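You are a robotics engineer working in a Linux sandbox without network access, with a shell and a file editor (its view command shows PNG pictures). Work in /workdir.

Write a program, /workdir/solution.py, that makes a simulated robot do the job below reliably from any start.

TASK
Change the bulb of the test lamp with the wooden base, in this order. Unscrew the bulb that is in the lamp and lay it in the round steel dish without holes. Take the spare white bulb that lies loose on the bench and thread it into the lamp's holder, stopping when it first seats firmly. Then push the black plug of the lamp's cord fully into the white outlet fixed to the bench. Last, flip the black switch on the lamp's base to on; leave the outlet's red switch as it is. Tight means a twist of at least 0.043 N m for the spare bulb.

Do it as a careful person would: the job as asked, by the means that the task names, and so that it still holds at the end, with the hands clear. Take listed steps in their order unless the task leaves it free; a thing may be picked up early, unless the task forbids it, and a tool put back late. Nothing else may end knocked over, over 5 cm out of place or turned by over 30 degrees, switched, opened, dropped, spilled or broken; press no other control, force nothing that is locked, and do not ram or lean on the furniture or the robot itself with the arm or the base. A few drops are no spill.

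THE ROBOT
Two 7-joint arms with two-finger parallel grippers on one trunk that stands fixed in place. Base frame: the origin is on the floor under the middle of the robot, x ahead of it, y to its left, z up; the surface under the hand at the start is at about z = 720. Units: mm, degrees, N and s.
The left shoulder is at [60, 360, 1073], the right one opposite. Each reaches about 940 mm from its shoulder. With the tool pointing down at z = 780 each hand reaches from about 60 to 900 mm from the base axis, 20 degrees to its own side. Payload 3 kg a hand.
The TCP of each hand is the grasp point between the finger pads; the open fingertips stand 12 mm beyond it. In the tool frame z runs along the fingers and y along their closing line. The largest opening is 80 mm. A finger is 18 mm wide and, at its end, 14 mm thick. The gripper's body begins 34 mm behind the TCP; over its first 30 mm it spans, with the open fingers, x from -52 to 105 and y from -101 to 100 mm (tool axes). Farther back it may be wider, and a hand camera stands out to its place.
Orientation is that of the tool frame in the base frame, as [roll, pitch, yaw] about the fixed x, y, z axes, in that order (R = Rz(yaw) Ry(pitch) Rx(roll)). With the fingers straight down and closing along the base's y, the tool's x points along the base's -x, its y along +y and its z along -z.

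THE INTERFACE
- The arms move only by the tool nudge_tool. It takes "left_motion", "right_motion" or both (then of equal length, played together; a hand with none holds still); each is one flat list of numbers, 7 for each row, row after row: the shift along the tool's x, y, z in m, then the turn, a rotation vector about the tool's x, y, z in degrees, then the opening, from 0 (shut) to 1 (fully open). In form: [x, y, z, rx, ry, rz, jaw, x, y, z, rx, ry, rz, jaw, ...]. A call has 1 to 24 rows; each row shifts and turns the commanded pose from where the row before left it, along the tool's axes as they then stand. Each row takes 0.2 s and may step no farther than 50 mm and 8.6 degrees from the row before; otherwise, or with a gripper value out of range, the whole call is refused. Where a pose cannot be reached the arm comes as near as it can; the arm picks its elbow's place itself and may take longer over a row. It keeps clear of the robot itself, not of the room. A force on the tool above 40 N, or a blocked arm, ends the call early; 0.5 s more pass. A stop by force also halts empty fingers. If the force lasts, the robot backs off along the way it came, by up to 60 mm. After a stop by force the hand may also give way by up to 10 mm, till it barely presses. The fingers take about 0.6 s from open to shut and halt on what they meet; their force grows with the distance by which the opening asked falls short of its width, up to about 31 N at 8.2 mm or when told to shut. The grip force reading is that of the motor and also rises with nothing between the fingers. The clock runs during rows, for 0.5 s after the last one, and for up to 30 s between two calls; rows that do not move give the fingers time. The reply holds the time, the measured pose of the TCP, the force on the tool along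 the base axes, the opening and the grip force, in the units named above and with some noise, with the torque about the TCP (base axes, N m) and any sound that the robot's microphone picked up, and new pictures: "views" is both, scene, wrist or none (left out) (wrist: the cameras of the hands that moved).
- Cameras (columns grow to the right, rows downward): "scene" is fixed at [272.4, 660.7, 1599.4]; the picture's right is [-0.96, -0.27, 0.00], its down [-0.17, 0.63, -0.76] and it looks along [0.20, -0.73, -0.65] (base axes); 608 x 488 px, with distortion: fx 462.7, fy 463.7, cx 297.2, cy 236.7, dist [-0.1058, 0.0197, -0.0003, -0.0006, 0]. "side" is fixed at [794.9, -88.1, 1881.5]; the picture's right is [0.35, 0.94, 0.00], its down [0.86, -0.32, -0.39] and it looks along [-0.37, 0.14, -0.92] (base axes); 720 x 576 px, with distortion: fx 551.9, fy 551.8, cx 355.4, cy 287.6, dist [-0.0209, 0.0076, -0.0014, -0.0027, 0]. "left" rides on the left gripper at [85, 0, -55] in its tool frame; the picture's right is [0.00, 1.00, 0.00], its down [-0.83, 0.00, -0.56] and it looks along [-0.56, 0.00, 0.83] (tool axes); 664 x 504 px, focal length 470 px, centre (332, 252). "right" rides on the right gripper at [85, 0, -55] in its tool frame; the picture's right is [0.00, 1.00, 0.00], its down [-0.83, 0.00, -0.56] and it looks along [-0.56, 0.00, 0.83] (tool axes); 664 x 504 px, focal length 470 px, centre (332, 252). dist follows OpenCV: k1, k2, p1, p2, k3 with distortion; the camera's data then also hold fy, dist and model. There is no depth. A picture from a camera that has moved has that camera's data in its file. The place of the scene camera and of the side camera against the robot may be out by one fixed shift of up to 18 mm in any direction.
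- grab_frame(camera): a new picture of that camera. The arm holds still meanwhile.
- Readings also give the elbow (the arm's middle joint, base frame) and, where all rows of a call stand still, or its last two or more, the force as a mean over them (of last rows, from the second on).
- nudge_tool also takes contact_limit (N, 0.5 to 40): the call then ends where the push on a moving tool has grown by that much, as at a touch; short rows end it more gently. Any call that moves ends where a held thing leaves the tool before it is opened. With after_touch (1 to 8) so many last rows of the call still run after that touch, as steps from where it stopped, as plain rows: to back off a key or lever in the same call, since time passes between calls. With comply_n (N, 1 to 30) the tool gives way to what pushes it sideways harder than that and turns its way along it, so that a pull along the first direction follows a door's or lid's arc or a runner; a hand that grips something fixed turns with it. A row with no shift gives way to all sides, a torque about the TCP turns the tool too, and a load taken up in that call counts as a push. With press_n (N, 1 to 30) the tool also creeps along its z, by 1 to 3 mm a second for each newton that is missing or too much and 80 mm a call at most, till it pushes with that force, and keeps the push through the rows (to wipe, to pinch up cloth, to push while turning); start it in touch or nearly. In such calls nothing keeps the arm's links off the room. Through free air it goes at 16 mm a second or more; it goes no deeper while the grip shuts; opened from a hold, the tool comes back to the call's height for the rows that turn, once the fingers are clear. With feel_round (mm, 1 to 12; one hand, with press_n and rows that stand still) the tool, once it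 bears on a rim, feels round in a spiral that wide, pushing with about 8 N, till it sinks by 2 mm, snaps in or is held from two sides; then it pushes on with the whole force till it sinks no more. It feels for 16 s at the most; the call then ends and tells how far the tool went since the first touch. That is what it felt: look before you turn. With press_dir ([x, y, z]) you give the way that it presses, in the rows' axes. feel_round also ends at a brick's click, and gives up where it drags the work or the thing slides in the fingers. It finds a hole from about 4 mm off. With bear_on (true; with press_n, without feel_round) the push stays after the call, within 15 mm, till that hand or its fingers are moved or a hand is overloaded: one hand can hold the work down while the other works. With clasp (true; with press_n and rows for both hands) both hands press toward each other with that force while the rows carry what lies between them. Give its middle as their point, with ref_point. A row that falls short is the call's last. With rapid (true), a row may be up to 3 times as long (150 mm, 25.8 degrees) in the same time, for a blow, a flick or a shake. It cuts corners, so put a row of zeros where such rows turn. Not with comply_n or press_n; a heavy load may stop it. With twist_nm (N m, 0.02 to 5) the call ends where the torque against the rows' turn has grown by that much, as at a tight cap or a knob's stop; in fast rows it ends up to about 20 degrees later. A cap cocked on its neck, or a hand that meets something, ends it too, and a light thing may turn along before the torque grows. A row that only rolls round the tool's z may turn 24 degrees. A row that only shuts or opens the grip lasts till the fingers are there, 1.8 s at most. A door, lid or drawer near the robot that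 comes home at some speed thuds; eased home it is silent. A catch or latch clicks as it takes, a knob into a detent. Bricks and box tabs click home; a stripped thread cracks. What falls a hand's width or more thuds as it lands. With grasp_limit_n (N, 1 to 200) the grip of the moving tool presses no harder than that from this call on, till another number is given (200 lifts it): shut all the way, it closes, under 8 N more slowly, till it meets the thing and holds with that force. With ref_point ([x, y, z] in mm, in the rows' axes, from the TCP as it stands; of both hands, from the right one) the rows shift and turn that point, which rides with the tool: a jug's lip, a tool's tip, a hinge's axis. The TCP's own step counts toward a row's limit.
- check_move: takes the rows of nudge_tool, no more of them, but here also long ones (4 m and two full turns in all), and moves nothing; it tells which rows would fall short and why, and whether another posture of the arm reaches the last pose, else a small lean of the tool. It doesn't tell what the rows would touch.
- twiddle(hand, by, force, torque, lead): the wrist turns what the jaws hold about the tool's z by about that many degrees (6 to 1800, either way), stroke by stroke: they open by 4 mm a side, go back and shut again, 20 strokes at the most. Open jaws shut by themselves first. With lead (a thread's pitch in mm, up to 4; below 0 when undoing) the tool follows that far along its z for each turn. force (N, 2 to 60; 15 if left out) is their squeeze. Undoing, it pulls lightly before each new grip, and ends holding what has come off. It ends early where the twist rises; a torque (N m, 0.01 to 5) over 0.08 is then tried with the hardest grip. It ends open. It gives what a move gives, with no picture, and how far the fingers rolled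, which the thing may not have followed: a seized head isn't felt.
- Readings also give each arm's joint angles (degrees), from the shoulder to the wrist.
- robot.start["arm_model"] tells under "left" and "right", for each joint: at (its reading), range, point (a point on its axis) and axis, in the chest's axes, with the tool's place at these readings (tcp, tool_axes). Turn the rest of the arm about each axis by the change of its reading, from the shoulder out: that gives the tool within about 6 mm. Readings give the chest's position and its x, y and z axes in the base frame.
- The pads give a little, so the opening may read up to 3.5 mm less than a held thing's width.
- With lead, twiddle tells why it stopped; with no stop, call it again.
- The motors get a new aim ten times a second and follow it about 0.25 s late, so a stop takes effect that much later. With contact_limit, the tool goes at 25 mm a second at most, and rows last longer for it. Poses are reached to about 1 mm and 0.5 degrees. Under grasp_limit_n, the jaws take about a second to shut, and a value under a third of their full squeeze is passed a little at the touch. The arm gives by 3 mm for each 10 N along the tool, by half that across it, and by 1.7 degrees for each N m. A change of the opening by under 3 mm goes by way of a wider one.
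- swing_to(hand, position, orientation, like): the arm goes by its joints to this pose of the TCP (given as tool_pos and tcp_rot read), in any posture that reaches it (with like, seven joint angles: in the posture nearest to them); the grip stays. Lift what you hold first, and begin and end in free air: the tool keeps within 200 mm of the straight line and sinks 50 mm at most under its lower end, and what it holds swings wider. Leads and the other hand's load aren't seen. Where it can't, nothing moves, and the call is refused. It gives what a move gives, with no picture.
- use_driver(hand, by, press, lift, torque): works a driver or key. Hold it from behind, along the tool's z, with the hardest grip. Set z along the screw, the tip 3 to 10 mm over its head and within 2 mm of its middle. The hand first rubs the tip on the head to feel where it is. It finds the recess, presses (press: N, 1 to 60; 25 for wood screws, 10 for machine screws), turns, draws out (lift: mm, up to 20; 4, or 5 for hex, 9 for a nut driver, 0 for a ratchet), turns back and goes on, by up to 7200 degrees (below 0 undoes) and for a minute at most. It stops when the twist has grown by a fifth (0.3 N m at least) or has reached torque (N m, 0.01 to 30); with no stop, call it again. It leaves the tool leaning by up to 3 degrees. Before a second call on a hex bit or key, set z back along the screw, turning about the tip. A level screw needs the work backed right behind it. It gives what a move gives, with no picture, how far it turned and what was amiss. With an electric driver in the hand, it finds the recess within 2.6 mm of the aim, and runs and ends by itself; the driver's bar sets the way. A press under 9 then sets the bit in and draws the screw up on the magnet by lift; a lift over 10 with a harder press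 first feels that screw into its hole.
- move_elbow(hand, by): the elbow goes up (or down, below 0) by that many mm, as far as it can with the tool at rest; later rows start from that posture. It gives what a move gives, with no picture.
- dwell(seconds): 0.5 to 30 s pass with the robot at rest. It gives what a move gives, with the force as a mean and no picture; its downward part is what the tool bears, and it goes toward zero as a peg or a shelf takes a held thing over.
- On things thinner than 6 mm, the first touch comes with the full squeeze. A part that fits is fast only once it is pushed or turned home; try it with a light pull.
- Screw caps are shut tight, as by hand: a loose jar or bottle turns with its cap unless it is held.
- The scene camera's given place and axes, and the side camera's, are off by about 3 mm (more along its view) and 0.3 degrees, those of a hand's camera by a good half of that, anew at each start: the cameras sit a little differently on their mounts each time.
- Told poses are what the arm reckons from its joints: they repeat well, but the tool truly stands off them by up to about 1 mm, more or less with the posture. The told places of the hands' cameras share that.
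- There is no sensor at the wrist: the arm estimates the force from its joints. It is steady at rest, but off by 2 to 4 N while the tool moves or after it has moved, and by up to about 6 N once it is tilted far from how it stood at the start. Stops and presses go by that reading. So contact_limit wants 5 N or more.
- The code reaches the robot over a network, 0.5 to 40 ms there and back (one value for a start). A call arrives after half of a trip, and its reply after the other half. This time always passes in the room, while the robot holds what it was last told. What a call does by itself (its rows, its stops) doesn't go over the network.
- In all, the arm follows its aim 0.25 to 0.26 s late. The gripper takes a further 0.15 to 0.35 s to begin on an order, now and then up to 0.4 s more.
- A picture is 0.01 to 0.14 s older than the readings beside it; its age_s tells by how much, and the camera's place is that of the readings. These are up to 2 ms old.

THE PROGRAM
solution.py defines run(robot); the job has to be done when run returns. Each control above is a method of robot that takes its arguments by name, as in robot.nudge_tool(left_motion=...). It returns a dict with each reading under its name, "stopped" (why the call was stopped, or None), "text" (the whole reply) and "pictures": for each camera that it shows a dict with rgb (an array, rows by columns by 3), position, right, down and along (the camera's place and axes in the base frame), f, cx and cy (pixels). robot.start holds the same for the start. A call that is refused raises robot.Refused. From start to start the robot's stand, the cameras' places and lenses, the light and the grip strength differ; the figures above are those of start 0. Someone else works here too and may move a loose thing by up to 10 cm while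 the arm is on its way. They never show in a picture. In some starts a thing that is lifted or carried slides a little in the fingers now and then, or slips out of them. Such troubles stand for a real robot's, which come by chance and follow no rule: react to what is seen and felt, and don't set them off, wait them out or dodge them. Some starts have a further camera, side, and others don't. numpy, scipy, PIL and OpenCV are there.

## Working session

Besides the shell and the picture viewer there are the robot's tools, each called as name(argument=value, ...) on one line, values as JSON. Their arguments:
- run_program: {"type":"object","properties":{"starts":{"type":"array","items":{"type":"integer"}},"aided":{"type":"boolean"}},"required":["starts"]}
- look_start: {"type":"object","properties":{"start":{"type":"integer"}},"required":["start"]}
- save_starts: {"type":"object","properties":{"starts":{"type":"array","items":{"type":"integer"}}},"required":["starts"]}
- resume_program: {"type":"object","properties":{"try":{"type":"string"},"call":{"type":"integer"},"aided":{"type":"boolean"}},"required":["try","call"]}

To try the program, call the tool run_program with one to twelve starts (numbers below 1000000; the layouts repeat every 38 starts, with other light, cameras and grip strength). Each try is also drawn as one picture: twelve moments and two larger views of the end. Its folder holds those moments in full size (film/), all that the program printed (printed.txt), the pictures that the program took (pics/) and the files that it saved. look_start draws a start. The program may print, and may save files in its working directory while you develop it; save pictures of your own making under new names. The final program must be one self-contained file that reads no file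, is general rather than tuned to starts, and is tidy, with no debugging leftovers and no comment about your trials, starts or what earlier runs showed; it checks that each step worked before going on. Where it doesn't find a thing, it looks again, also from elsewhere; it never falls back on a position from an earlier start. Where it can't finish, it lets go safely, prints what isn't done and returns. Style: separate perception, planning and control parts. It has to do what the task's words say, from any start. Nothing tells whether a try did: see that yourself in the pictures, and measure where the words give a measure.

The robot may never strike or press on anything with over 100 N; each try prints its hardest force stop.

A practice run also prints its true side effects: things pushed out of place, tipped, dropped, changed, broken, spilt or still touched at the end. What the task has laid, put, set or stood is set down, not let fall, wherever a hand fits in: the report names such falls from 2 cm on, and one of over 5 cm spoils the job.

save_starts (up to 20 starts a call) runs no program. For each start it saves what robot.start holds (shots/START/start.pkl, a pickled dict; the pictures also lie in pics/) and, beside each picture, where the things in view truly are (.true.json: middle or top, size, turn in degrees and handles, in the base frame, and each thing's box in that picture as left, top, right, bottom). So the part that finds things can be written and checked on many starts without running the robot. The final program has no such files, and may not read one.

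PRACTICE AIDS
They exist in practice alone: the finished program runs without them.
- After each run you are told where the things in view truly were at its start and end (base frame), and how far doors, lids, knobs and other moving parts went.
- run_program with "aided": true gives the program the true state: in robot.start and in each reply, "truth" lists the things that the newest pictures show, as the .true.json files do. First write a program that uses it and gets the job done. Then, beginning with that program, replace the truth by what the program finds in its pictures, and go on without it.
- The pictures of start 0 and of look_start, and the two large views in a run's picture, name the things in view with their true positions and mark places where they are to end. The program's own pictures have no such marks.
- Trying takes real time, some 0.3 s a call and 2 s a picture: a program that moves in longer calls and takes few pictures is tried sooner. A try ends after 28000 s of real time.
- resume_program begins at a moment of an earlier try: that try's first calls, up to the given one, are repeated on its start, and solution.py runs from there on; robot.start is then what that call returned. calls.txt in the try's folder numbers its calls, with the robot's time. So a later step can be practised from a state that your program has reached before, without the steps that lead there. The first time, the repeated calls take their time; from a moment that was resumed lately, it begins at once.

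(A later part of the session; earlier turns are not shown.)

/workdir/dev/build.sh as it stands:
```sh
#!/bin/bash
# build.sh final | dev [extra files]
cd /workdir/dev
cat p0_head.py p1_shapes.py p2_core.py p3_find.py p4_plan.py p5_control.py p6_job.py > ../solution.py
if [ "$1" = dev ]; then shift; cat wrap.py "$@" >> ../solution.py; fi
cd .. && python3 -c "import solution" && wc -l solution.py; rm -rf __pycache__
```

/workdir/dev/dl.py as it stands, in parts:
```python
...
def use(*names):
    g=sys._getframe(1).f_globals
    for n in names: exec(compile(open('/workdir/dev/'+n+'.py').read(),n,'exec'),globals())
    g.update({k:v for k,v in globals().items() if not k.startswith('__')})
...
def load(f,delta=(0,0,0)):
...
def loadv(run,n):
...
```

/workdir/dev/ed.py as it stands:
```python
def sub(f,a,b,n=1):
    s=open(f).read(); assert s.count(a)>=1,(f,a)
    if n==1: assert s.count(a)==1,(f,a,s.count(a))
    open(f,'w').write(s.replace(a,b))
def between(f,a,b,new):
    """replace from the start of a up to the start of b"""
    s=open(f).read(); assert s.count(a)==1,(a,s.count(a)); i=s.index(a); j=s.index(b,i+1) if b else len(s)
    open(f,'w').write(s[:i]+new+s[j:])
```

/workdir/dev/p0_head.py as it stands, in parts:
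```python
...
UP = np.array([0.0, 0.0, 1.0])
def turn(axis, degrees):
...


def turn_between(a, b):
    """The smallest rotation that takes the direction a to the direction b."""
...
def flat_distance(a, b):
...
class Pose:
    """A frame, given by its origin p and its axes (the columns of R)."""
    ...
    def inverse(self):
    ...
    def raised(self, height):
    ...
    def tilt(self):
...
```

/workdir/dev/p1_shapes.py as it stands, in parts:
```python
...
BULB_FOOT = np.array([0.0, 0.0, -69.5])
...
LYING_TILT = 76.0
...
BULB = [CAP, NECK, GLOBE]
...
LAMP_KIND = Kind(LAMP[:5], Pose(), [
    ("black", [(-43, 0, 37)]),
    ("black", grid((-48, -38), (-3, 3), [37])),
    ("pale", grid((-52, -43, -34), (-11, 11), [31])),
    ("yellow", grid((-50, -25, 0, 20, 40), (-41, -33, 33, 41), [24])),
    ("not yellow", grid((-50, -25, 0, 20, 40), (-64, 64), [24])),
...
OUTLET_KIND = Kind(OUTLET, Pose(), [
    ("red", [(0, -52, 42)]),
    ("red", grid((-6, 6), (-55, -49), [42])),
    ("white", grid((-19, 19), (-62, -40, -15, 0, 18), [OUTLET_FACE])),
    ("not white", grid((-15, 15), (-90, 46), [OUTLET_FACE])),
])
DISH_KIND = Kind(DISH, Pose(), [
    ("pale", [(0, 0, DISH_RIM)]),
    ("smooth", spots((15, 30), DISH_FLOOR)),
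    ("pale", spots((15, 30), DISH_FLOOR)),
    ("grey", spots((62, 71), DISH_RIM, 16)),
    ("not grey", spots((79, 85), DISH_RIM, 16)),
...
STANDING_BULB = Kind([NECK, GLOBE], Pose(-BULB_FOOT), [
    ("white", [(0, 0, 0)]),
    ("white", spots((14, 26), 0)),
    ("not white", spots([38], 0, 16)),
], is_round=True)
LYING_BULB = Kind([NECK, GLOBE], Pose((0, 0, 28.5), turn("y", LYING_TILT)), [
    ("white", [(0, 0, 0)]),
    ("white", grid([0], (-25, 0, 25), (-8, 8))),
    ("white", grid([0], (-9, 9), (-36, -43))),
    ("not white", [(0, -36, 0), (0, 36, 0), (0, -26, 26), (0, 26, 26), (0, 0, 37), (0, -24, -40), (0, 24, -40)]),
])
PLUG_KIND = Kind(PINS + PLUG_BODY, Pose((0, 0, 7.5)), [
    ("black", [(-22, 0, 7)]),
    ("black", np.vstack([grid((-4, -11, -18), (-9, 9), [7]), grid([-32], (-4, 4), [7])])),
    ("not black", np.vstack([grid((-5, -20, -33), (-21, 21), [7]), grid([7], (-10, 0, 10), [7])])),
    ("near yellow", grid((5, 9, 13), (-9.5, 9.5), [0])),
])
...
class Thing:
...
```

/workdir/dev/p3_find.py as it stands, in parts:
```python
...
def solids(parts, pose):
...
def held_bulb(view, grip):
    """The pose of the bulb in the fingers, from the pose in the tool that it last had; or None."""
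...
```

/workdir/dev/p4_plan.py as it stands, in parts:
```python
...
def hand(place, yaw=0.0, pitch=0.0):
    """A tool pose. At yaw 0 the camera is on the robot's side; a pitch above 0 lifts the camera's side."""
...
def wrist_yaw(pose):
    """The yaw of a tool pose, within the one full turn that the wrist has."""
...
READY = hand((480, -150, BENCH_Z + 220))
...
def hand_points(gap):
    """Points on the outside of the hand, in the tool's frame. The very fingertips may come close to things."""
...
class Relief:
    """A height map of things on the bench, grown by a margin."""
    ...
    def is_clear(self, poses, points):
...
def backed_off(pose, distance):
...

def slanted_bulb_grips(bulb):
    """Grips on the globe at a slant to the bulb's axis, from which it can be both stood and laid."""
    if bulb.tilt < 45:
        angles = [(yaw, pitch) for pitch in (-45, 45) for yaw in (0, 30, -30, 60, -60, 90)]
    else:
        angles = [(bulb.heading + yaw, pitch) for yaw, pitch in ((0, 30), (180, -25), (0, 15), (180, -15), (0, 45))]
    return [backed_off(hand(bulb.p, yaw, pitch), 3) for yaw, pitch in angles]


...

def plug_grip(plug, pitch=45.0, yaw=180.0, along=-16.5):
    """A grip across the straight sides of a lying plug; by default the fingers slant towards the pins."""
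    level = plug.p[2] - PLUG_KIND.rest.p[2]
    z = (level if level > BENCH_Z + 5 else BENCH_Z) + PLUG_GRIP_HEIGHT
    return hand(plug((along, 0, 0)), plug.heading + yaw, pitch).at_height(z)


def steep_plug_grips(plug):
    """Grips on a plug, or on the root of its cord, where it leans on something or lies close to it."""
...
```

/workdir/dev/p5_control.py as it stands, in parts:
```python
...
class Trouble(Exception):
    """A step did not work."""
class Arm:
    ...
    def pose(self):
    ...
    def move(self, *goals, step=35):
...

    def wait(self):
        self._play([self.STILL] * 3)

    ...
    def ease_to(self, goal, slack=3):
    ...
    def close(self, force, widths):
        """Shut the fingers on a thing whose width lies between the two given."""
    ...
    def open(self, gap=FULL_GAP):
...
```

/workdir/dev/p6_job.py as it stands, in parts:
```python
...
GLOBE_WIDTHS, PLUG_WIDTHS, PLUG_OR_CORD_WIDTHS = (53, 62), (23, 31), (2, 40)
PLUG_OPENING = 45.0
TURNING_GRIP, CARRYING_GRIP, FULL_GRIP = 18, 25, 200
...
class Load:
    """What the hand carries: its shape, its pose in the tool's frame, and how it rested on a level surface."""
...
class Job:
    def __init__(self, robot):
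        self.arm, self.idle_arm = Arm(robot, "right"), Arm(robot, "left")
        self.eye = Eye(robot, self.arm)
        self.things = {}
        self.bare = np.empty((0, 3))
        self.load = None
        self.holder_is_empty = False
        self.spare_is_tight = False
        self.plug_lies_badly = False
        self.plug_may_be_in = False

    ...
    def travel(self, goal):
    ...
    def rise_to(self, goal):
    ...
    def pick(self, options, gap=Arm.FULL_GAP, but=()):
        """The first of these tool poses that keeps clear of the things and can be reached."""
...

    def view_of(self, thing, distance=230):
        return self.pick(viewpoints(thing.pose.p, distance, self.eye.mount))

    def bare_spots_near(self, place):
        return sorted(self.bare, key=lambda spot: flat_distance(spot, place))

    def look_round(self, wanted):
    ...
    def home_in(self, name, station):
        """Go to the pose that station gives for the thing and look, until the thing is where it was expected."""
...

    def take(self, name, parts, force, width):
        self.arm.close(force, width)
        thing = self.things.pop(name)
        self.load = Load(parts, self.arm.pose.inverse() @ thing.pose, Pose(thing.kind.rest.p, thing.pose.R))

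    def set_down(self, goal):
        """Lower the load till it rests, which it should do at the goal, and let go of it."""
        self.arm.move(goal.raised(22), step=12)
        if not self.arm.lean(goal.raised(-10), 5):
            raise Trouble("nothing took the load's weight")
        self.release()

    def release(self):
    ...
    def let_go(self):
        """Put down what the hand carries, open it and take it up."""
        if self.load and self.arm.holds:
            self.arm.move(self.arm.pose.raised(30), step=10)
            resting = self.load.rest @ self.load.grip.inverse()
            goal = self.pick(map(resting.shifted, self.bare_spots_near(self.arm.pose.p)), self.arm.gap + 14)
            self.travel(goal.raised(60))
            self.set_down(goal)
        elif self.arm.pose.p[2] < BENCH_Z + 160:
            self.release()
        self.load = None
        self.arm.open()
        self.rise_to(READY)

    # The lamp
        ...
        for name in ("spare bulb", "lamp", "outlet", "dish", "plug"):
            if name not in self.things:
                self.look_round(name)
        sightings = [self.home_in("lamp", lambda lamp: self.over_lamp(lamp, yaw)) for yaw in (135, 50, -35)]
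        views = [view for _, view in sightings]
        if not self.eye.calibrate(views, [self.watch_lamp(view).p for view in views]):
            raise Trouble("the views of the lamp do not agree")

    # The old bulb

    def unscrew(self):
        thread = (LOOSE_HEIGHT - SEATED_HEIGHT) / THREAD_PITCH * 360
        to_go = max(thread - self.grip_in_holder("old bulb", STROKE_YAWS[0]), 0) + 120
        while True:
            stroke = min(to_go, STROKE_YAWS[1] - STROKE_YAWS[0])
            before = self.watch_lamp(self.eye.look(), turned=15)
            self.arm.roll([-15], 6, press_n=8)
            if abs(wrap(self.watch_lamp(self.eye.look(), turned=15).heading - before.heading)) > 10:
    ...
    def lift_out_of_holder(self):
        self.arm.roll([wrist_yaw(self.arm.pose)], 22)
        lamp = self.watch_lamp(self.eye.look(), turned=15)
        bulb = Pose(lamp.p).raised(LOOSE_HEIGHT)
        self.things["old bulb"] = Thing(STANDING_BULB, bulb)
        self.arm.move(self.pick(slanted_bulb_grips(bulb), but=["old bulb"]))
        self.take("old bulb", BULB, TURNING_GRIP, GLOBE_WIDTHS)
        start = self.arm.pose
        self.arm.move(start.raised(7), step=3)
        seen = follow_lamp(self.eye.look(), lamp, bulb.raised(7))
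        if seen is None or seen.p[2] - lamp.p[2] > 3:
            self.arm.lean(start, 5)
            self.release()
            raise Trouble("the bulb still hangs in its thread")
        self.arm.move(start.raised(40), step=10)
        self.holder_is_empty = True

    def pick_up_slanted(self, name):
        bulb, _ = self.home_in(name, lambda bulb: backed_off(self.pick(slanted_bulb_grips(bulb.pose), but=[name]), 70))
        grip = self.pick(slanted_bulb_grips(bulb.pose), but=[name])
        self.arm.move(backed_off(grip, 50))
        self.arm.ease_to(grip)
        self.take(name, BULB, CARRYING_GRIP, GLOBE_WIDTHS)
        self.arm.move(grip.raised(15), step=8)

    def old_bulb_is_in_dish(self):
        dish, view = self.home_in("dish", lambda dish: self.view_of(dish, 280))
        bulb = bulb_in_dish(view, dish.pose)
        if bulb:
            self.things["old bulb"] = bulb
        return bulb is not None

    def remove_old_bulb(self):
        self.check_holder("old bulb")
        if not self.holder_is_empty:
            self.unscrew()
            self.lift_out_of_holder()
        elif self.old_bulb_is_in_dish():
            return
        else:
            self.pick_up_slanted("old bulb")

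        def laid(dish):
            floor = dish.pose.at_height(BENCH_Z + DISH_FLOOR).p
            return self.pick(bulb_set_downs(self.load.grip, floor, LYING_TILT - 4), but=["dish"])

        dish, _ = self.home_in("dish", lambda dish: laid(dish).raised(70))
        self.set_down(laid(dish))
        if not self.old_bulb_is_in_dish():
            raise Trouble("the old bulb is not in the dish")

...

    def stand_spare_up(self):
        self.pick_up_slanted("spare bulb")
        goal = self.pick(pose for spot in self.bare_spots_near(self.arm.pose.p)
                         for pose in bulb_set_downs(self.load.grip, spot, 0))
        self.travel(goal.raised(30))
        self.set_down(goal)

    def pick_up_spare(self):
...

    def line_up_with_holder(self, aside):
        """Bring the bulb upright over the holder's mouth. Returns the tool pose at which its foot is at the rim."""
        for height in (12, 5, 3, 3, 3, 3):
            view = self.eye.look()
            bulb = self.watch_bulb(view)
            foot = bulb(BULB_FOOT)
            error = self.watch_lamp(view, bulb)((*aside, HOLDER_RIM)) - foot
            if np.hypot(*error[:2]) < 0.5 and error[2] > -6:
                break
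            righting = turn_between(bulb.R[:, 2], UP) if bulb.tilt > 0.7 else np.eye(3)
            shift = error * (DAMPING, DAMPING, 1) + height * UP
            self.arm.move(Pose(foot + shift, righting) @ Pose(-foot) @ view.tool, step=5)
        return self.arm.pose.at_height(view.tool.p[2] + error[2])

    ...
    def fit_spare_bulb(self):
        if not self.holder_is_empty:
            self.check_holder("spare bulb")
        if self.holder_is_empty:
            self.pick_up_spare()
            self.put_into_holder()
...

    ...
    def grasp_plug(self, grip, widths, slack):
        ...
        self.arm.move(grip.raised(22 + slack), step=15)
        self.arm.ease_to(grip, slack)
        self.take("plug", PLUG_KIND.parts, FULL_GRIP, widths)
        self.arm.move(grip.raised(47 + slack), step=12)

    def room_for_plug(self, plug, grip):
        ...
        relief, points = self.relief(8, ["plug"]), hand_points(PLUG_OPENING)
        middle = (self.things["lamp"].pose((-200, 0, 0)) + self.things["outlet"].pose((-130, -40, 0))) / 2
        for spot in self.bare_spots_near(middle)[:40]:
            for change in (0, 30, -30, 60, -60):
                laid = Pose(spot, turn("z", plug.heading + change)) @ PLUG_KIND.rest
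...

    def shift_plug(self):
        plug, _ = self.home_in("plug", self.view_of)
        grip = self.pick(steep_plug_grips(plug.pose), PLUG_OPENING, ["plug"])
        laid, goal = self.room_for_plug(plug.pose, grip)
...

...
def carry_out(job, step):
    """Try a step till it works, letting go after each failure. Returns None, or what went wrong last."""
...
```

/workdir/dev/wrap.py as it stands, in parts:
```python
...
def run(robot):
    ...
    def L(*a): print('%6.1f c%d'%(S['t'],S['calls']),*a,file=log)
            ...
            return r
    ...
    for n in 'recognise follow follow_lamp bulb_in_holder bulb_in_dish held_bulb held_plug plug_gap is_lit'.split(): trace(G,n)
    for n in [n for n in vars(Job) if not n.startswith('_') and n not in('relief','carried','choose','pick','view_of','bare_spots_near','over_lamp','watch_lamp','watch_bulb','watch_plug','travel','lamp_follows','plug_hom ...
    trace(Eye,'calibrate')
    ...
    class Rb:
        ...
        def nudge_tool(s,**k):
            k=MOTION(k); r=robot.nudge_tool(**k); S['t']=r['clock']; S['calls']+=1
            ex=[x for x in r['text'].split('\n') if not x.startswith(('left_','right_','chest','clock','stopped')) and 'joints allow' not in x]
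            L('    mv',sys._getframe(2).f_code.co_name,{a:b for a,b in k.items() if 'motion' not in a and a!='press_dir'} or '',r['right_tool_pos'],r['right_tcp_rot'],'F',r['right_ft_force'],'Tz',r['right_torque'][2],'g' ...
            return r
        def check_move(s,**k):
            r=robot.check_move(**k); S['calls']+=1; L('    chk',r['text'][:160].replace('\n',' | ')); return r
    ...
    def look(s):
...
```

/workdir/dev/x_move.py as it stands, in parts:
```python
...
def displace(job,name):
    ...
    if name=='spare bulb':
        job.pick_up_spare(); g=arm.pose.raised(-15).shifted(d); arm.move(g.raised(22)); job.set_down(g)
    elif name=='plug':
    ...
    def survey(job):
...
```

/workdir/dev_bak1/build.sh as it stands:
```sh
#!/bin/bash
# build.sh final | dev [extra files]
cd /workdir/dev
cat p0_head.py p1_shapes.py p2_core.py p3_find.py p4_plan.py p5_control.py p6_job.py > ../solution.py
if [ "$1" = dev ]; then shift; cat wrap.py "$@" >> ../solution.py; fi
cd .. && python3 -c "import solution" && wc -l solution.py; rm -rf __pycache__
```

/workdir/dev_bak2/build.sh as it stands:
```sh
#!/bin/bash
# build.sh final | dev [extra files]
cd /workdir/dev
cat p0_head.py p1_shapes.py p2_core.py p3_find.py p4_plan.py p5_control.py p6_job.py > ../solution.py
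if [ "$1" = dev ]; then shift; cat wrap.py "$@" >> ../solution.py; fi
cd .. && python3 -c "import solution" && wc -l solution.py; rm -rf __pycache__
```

```bash
cd /workdir/dev; cat > /tmp/e.py <<'EOF'
import sys; sys.path.insert(0,'/workdir/dev')
from ed import *
between('p4_plan.py','def slanted_bulb_grips(bulb):','def plug_grip(','''def are_alike(a, b):
    return np.linalg.norm(a.p - b.p) < 10 and Rotation.from_matrix(a.R.T @ b.R).magnitude() < np.radians(20)


def open_spots(bare, things):
    """The best of the bare places: those near the middle of the hand's range that have room round them."""
    corners = np.vstack([piece for thing in things for piece in solids(thing.kind.parts, thing.pose)])

    def drawback(spot):
        room = np.linalg.norm((corners - spot)[:, :2], axis=1).min()
        return flat_distance(spot, READY.p) - 3 * min(room, 110)

    return sorted(bare, key=drawback)[:40]


def bulb_grips(bulb, tilt):
    """Grips on the globe, first those in which an upright hand would give the bulb most nearly that tilt."""
    def askew(grip):
        return abs(grip.R[:, 1] @ bulb.R[:, 2])

    def drawback(grip):
        return round((abs(180 - (grip.inverse() @ bulb).tilt - tilt) + 100 * askew(grip)) / 5)

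    yaws = sorted(range(-90, 240, 15), key=lambda yaw: abs(yaw - (0 if tilt else 45)))
    grips = [backed_off(hand(bulb.p, yaw, pitch), shallow + abs(pitch) / 22)
             for shallow in (1, 6) for pitch in (0, -15, 15, -30, 30, -45, 45) for yaw in yaws]
    return sorted((grip for grip in grips if askew(grip) < 0.6), key=drawback)


def bulb_set_downs(grip, place, tilt):
    """Tool poses, as upright as can be, that put the held bulb over a place on a level surface with that tilt."""
    height = max(-BULB_FOOT[2] * np.cos(np.radians(tilt)), LYING_BULB.rest.p[2])
    for yaw in (0, 30, -30, 60, 90, 120, 150, 180):
        axis = hand(place, yaw).R @ grip.R[:, 2]
        wanted = turn("yz", (tilt, np.degrees(np.arctan2(axis[1], axis[0])))) @ UP
        R = turn_between(axis, wanted) @ hand(place, yaw).R
        yield Pose(place + np.r_[18 * wanted[:2], height] - R @ grip.p, R)


''')
f='p6_job.py'
sub(f,'PLUG_OPENING = 45.0','BULB_OPENING, PLUG_OPENING = 72.0, 45.0')
sub(f,'''        self.load = None
        self.holder_is_empty''','''        self.load = None
        self.failed_grips = []
        self.holder_is_empty''')
sub(f,'''    def view_of(self''','''    def pick_grip(self, name, grips, gap):
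        return self.pick((a for a in grips if not any(are_alike(a, b) for b in self.failed_grips)), gap, [name])

    def view_of(self''')
sub(f,'''    def bare_spots_near(self, place):
        return sorted(self.bare, key=lambda spot: flat_distance(spot, place))
''','''    def open_spots(self, but=None):
        return open_spots(self.bare, [thing for name, thing in self.things.items() if name != but])
''')
between(f,'    def take(self','    def set_down','''    def take(self, name, parts, grip, force, widths, slack=3):
        """Go the last of the way to the grip and shut the fingers on the thing."""
        self.failed_grips.append(grip)
        self.arm.ease_to(grip, slack)
        self.arm.close(force, widths)
        self.failed_grips.clear()
        thing = self.things.pop(name)
        self.load = Load(parts, self.arm.pose.inverse() @ thing.pose, Pose(thing.kind.rest.p, thing.pose.R))

''')
sub(f,'self.bare_spots_near(self.arm.pose.p)), self.arm.gap + 14)','self.open_spots()), self.arm.gap + 14)')
sub(f,'''    # The old bulb
''','''    # Either bulb

    def watch_bulb(self, view):
        bulb = held_bulb(view, self.load.grip)
        if bulb is None:
            raise Trouble("the bulb does not sit in the fingers as it should")
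        self.load.grip = view.tool.inverse() @ bulb
        return bulb

    def pick_up_bulb(self, name, tilt):
        def grip_on(bulb):
            return self.pick_grip(name, bulb_grips(bulb.pose, tilt), BULB_OPENING)

        self.home_in(name, self.view_of)
        bulb, _ = self.home_in(name, lambda bulb: backed_off(grip_on(bulb), 70))
        grip = grip_on(bulb)
        if bulb.kind is LYING_BULB:
            self.arm.open(BULB_OPENING)
        self.travel(backed_off(grip, 45))
        self.take(name, BULB, grip, CARRYING_GRIP, GLOBE_WIDTHS)
        self.arm.move(grip.raised(15), step=8)
        self.watch_bulb(self.eye.look())

    def fetch_bulb(self, name, tilt, leeway):
        """Get the bulb into a grip that gives it about that tilt under an upright hand, regripping in the open."""
        for _ in range(4):
            self.pick_up_bulb(name, tilt)
            grip = self.load.grip
            if abs(180 - grip.tilt - tilt) < leeway:
                return
            kind = STANDING_BULB if 180 - grip.tilt < 55 else LYING_BULB
            goal = self.pick(pose for spot in self.open_spots() for pose in bulb_set_downs(grip, spot, kind.rest.tilt))
            self.travel(goal.raised(30))
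            self.set_down(goal)
            self.things[name] = Thing(kind, goal @ grip)
        raise Trouble(f"the {name} cannot be gripped as it has to be")

    # The old bulb
''')
sub(f,'''        self.arm.move(self.pick(slanted_bulb_grips(bulb), but=["old bulb"]))
        self.take("old bulb", BULB, TURNING_GRIP, GLOBE_WIDTHS)
''','''        grip = self.pick_grip("old bulb", bulb_grips(bulb, LYING_TILT), Arm.FULL_GAP)
        self.arm.move(grip)
        self.take("old bulb", BULB, grip, TURNING_GRIP, GLOBE_WIDTHS)
''')
between(f,'    def pick_up_slanted','    def old_bulb_is_in_dish','')
sub(f,'self.pick_up_slanted("old bulb")','self.fetch_bulb("old bulb", LYING_TILT, 38)')
between(f,'    def stand_spare_up','    def line_up_with_holder','')
sub(f,'self.pick_up_spare()','self.fetch_bulb("spare bulb", 0, 12)')
sub(f,'''        self.arm.ease_to(grip, slack)
        self.take("plug", PLUG_KIND.parts, FULL_GRIP, widths)
''','''        self.take("plug", PLUG_KIND.parts, grip, FULL_GRIP, widths, slack)
''')
sub(f,'''        middle = (self.things["lamp"].pose((-200, 0, 0)) + self.things["outlet"].pose((-130, -40, 0))) / 2
        for spot in self.bare_spots_near(middle)[:40]:
''','''        for spot in self.open_spots(but="plug"):
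''')
sub(f,'self.pick(steep_plug_grips(plug.pose), PLUG_OPENING, ["plug"])','self.pick_grip("plug", steep_plug_grips(plug.pose), PLUG_OPENING)')
sub('wrap.py',"'bare_spots_near'","'open_spots','pick_grip'")
sub('x_move.py',"job.pick_up_spare()","job.fetch_bulb('spare bulb',0,12)")
EOF
python3 /tmp/e.py; cat > /tmp/t.py <<'EOF'
import sys,time; sys.path.insert(0,'/workdir/dev')
from dl import *; use('p0_head','p1_shapes','p2_core','p3_find','p4_plan')
np.set_printoptions(precision=1,suppress=True)
K={'outlet':OUTLET_KIND,'dish':DISH_KIND,'spare bulb':STANDING_BULB,'lamp':LAMP_KIND,'plug':PLUG_KIND}
def d(g,b): return (round(wrist_yaw(g)),round(np.degrees(np.arcsin(g.R[2,0]))),round(180-(g.inverse()@b).tilt),round(np.linalg.norm(g.p-b.p),1).item())
for s in (0,1,2,3,4,6,7):
    run='022_start%d'%s; v=loadv(run,len(glob.glob('/workdir/runs/%s/v*.pkl'%run)))
    T=[Thing(K[k],p) for k,p in v.things.items() if k in K]; b=v.things['old bulb']; rel=Relief(T,4); t=time.time()
    G=[g for g in bulb_grips(b,76) if rel.is_clear([g],hand_points(72))]
    print(s,b.p,round(b.tilt),round(b.heading),len(G),[d(g,b) for g in G[:4]],'%.2f'%(time.time()-t))
b=Pose((700,-130,837)); print([d(g,b) for g in bulb_grips(b,76)[:5]],[d(g,b) for g in bulb_grips(b,0)[:5]])
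g=bulb_grips(b,76)[0]; print([ (p.p,d(p,b)) for p in list(bulb_set_downs(g.inverse()@b,np.array([480,190,734.]),72))[:2]])
EOF
python3 /tmp/t.py; grep -m1 "set_down" ../runs/021_start0/log.txt; grep "set_down" ../runs/021_start0/log.txt | tail -1
```

```text
  37.8 c23 >> set_down P[ 754.6 -107.3  833. ] h-139.2 t179.7
 155.2 c114 >> set_down P[499.2 190.  765.8] h180.0 t152.9Traceback (most recent call last):
  File "/tmp/t.py", line 8, in <module>
    T=[Thing(K[k],p) for k,p in v.things.items() if k in K]; b=v.things['old bulb']; rel=Relief(T,4); t=time.time()
                                                               ~~~~~~~~^^^^^^^^^^^^
KeyError: 'old bulb'
```

```bash
cd /workdir/dev; sed -i "s/for s in (0,1,2,3,4,6,7)/for s in (1,2,4,6,7)/" /tmp/t.py; python3 /tmp/t.py; tail -22 ../runs/022_start0/log.txt | cut -c1-200
```

```text
1 [377.3 139.6 748.6] 76 112 33 [(-60, 0, 76, 1.0), (120, 0, 76, 1.0), (-60, 0, 76, 6.0), (120, 0, 76, 6.0)] 0.02
2 [680.  -93.3 749. ] 76 24 0 [] 0.02
4 [862.5 -67.2 748.5] 76 63 96 [(60, 0, 76, 1.0), (60, 0, 76, 6.0), (75, 0, 76, 1.0), (60, -15, 91, 1.7)] 0.02
6 [371.4 -14.  749.4] 76 -101 12 [(75, 30, 106, 2.4), (75, 30, 106, 7.4), (75, 45, 121, 3.0), (75, 45, 121, 8.0)] 0.02
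7 [ 673.2 -152.2  748.9] 76 17 0 [] 0.02
[(0, -45, 45, 3.0), (-15, -45, 45, 3.0), (15, -45, 45, 3.0), (-30, -45, 45, 3.0), (30, -45, 45, 3.0)] [(45, 0, 0, 1.0), (30, 0, 0, 1.0), (60, 0, 0, 1.0), (15, 0, 0, 1.0), (75, 0, 0, 1.0)]
[(array([498.5, 190. , 765.2]), (0, 27, 27, 384.9)), (array([496. , 199.3, 765.2]), (30, 27, 27, 393.9))]
 126.0 c111     chk right hand would fall short: row 2 (row 2: joint 1 at its end (1 is at the shoulder); short by 122.0 mm and 13.0 degrees; another posture of the arm reaches the
 126.0 c112     chk right hand would fall short: row 2 (row 2: joint 1 at its end (1 is at the shoulder); short by 106.0 mm and 11.0 degrees; another posture of the arm reaches the
Setback: the hand cannot get to where it is needed.
 126.0 c112 >> let_go
 128.5 c113     mv move  [479.7, -149.9, 940.3] [179.8, 0.2, 179.9] F [0.1, -0.8, -1.6] Tz -0.15 g 79.7  
 128.5 c113 >> remove_old_bulb
 128.5 c113 >> check_holder old bulb
 128.5 c113 >> home_in lamp _
 130.5 c114     mv move  [699.9, -129.4, 893.6] [179.7, -0.4, -134.8] F [-0.7, -0.6, 1.3] Tz -0.07 g 79.7  
 130.5 c115    follow v30 ()  -> P[ 701.1 -130.   721.1] h1.3 t0.1
 130.5 c115    bulb_in_holder v30  -> None
 130.5 c115 >> old_bulb_is_in_dish
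 130.5 c115 >> home_in dish _
 130.5 c116     chk right hand would fall short: row 1 (row 1: joint 1 at its end (1 is at the shoulder); short by 195.0 mm and 27.0 degrees; another posture of the arm reaches the
 130.5 c117     chk right hand would fall short: row 2 (row 2: joint 1 at its end (1 is at the shoulder); short by 145.0 mm and 16.0 degrees; another posture of the arm reaches the
 130.5 c118     chk right hand would fall short: row 2 (row 2: joint 1 at its end (1 is at the shoulder); short by 121.0 mm and 12.0 degrees; another posture of the arm reaches the
 130.5 c119     chk right hand would fall short: row 2 (row 2: joint 1 at its end (1 is at the shoulder); short by 106.0 mm and 11.0 degrees; another posture of the arm reaches the
Setback: the hand cannot get to where it is needed.
 130.5 c119 >> let_go
 133.0 c120     mv move  [480.4, -150.4, 938.8] [-179.9, 0.2, 179.6] F [0.7, 0.6, 0.4] Tz -0.13 g 79.7  
Stopped, as the hand cannot get to where it is needed. Not done: laying the old bulb in the dish, threading the spare bulb in, plugging the lamp in, switching the lamp on.
t=133 pics=30 calls=120 mount [ 85.9  -0.2 -55.7]
```

```bash
cd /workdir/dev; cat > /tmp/e.py <<'EOF'
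import sys; sys.path.insert(0,'/workdir/dev')
from ed import *
sub('p4_plan.py','shallow + abs(pitch) / 22)\n             for shallow in (1, 6)','max(shallow, abs(pitch) / 15))\n             for shallow in (1, 8)')
sub('p5_control.py','''    def wait(self):''','''    def regain_posture(self):
        """Take, at the present pose, the posture that is nearest to the one the arm began in."""
        self.reading = self.robot.swing_to(
            hand=self.side, position=list(self.reading[self.side + "_tool_pos"]),
            orientation=list(self.reading[self.side + "_tcp_rot"]),
            like=list(self.robot.start[self.side + "_joint angles"]))

    def wait(self):''')
sub('p6_job.py','''        self.rise_to(READY)
''','''        self.rise_to(READY.raised(80))
        self.arm.regain_posture()
''')
sub('wrap.py','''        def check_move(s''','''        def swing_to(s,**k):
            r=robot.swing_to(**k); S['t']=r['clock']; S['calls']+=1; L('    swing',S.get('J'),'->',r['right_joint angles'],r['right_tool_pos'],r['stopped']); return r
        def check_move(s''')
sub('wrap.py',"S['t']=r['clock']; S['calls']+=1\n            ex","S['t']=r['clock']; S['calls']+=1; S['J']=r['right_joint angles']\n            ex")
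sub('wrap.py',"'g',r['right_finger_gap'],","'g',r['right_finger_gap'],'j1',S['J'][0],")
EOF
python3 /tmp/e.py; cat >> /tmp/t.py <<'EOF'
rng=np.random.default_rng(0); n=0; bad=[]
rel0=Relief(T,0)
while n<400:
    b=Pose((rng.uniform(300,800),rng.uniform(-330,200),720),turn('z',rng.uniform(0,360)))@LYING_BULB.rest
    if not rel0.is_clear([b.raised(2)],np.vstack([p.vertices for p in BULB])): continue
    n+=1
    if not any(rel.is_clear([g],hand_points(72)) for g in bulb_grips(b,76)): bad.append((b.p[:2].round(),round(b.heading)))
print(len(bad),bad[:12])
EOF
python3 /tmp/t.py; python3 -c "
import pickle; d=pickle.load(open('/workdir/shots/0/start.pkl','rb')); print([k for k in d if 'right' in k]); print([ (j['range']) for j in d['arm_model']['right']['joints']] if 'joints' in d['arm_model']['right'] else d['arm_model']['right'].keys())"
```

```text
1 [377.3 139.6 748.6] 76 112 37 [(-60, 0, 76, 1.0), (120, 0, 76, 1.0), (-60, 0, 76, 8.0), (120, 0, 76, 8.0)] 0.02
2 [680.  -93.3 749. ] 76 24 4 [(15, 0, 76, 8.0), (195, 0, 76, 8.0), (0, 0, 76, 8.0), (180, 0, 76, 8.0)] 0.02
4 [862.5 -67.2 748.5] 76 63 96 [(60, 0, 76, 1.0), (60, 0, 76, 8.0), (75, 0, 76, 1.0), (60, -15, 91, 1.0)] 0.02
6 [371.4 -14.  749.4] 76 -101 14 [(75, 30, 106, 2.0), (75, 30, 106, 8.0), (60, 15, 90, 8.0), (75, 45, 121, 3.0)] 0.02
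7 [ 673.2 -152.2  748.9] 76 17 2 [(-15, 0, 76, 8.0), (165, 0, 76, 8.0)] 0.02
[(0, -45, 45, 3.0), (-15, -45, 45, 3.0), (15, -45, 45, 3.0), (-30, -45, 45, 3.0), (30, -45, 45, 3.0)] [(45, 0, 0, 1.0), (30, 0, 0, 1.0), (60, 0, 0, 1.0), (15, 0, 0, 1.0), (75, 0, 0, 1.0)]
[(array([498.5, 190. , 765.2]), (0, 27, 27, 384.9)), (array([496. , 199.2, 765.2]), (30, 27, 27, 393.9))]
15 [(array([364.,  55.]), 101), (array([497., 196.]), -27), (array([560., -85.]), 103), (array([480., -24.]), -170), (array([573.,  -5.]), -140), (array([491., -30.]), -5), (array([ 391., -107.]), 136), (array([563., -84.]), 80), (array([510., 193.]), 150), (array([478., -29.]), -179), (array([555., -67.]), 88), (array([553., 177.]), -40)]
['right_tool_pos', 'right_tcp_rot', 'right_ft_force', 'right_torque', 'right_finger_gap', 'right_grip_force', 'right_joint angles', 'right_elbow']
dict_keys(['at', 'range', 'point', 'axis', 'slides', 'tcp', 'tool_axes'])
```

```bash
cd /workdir/dev; cat > x_bulb.py <<'EOF'
import random
X=dict(arm=None,spare=['drop',random.choice(['topple','abort']),'drop'],old=['drop',random.choice(['drop','abort'])])
def HOOK(name,args):
    job=args[0]
    if name=='home_in' and args[1]=='dish' and job.load and X['old']:
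        m=X['old'].pop(); print('INJECT old',m)
        if m=='drop': X['arm']=0
        else: raise Trouble('test')
    if name=='put_into_holder' and X['spare']:
        m=X['spare'].pop(); print('INJECT spare',m)
        if m=='drop': X['arm']=0
        elif m=='abort': raise Trouble('test')
        else:
            a=job.arm; p=a.pose.raised(-14); a.move(Pose(p.p,turn('z',random.uniform(-45,90))@p.R@turn('y',random.choice([-25,25])))); job.release(); raise Trouble('test')
def MOTION(k):
    if X['arm'] is not None:
        X['arm']=None
        m=np.array(k['right_motion']).reshape(-1,7); n=len(m); i=random.randrange(0,min(n*2//3+1,18))
        m=np.vstack([m,np.zeros((max(0,i+7-n),7))]); m[i:i+3,6]=0.9
        k=dict(k,right_motion=m.ravel().tolist())
    return k
def MAIN(robot):
    global ATTEMPTS
    ATTEMPTS=9
    job=Job(robot); job.survey(); print(carry_out(job,job.remove_old_bulb) or carry_out(job,job.fit_spare_bulb))
EOF
./build.sh dev x_bulb.py
```

```text
1450 solution.py
```

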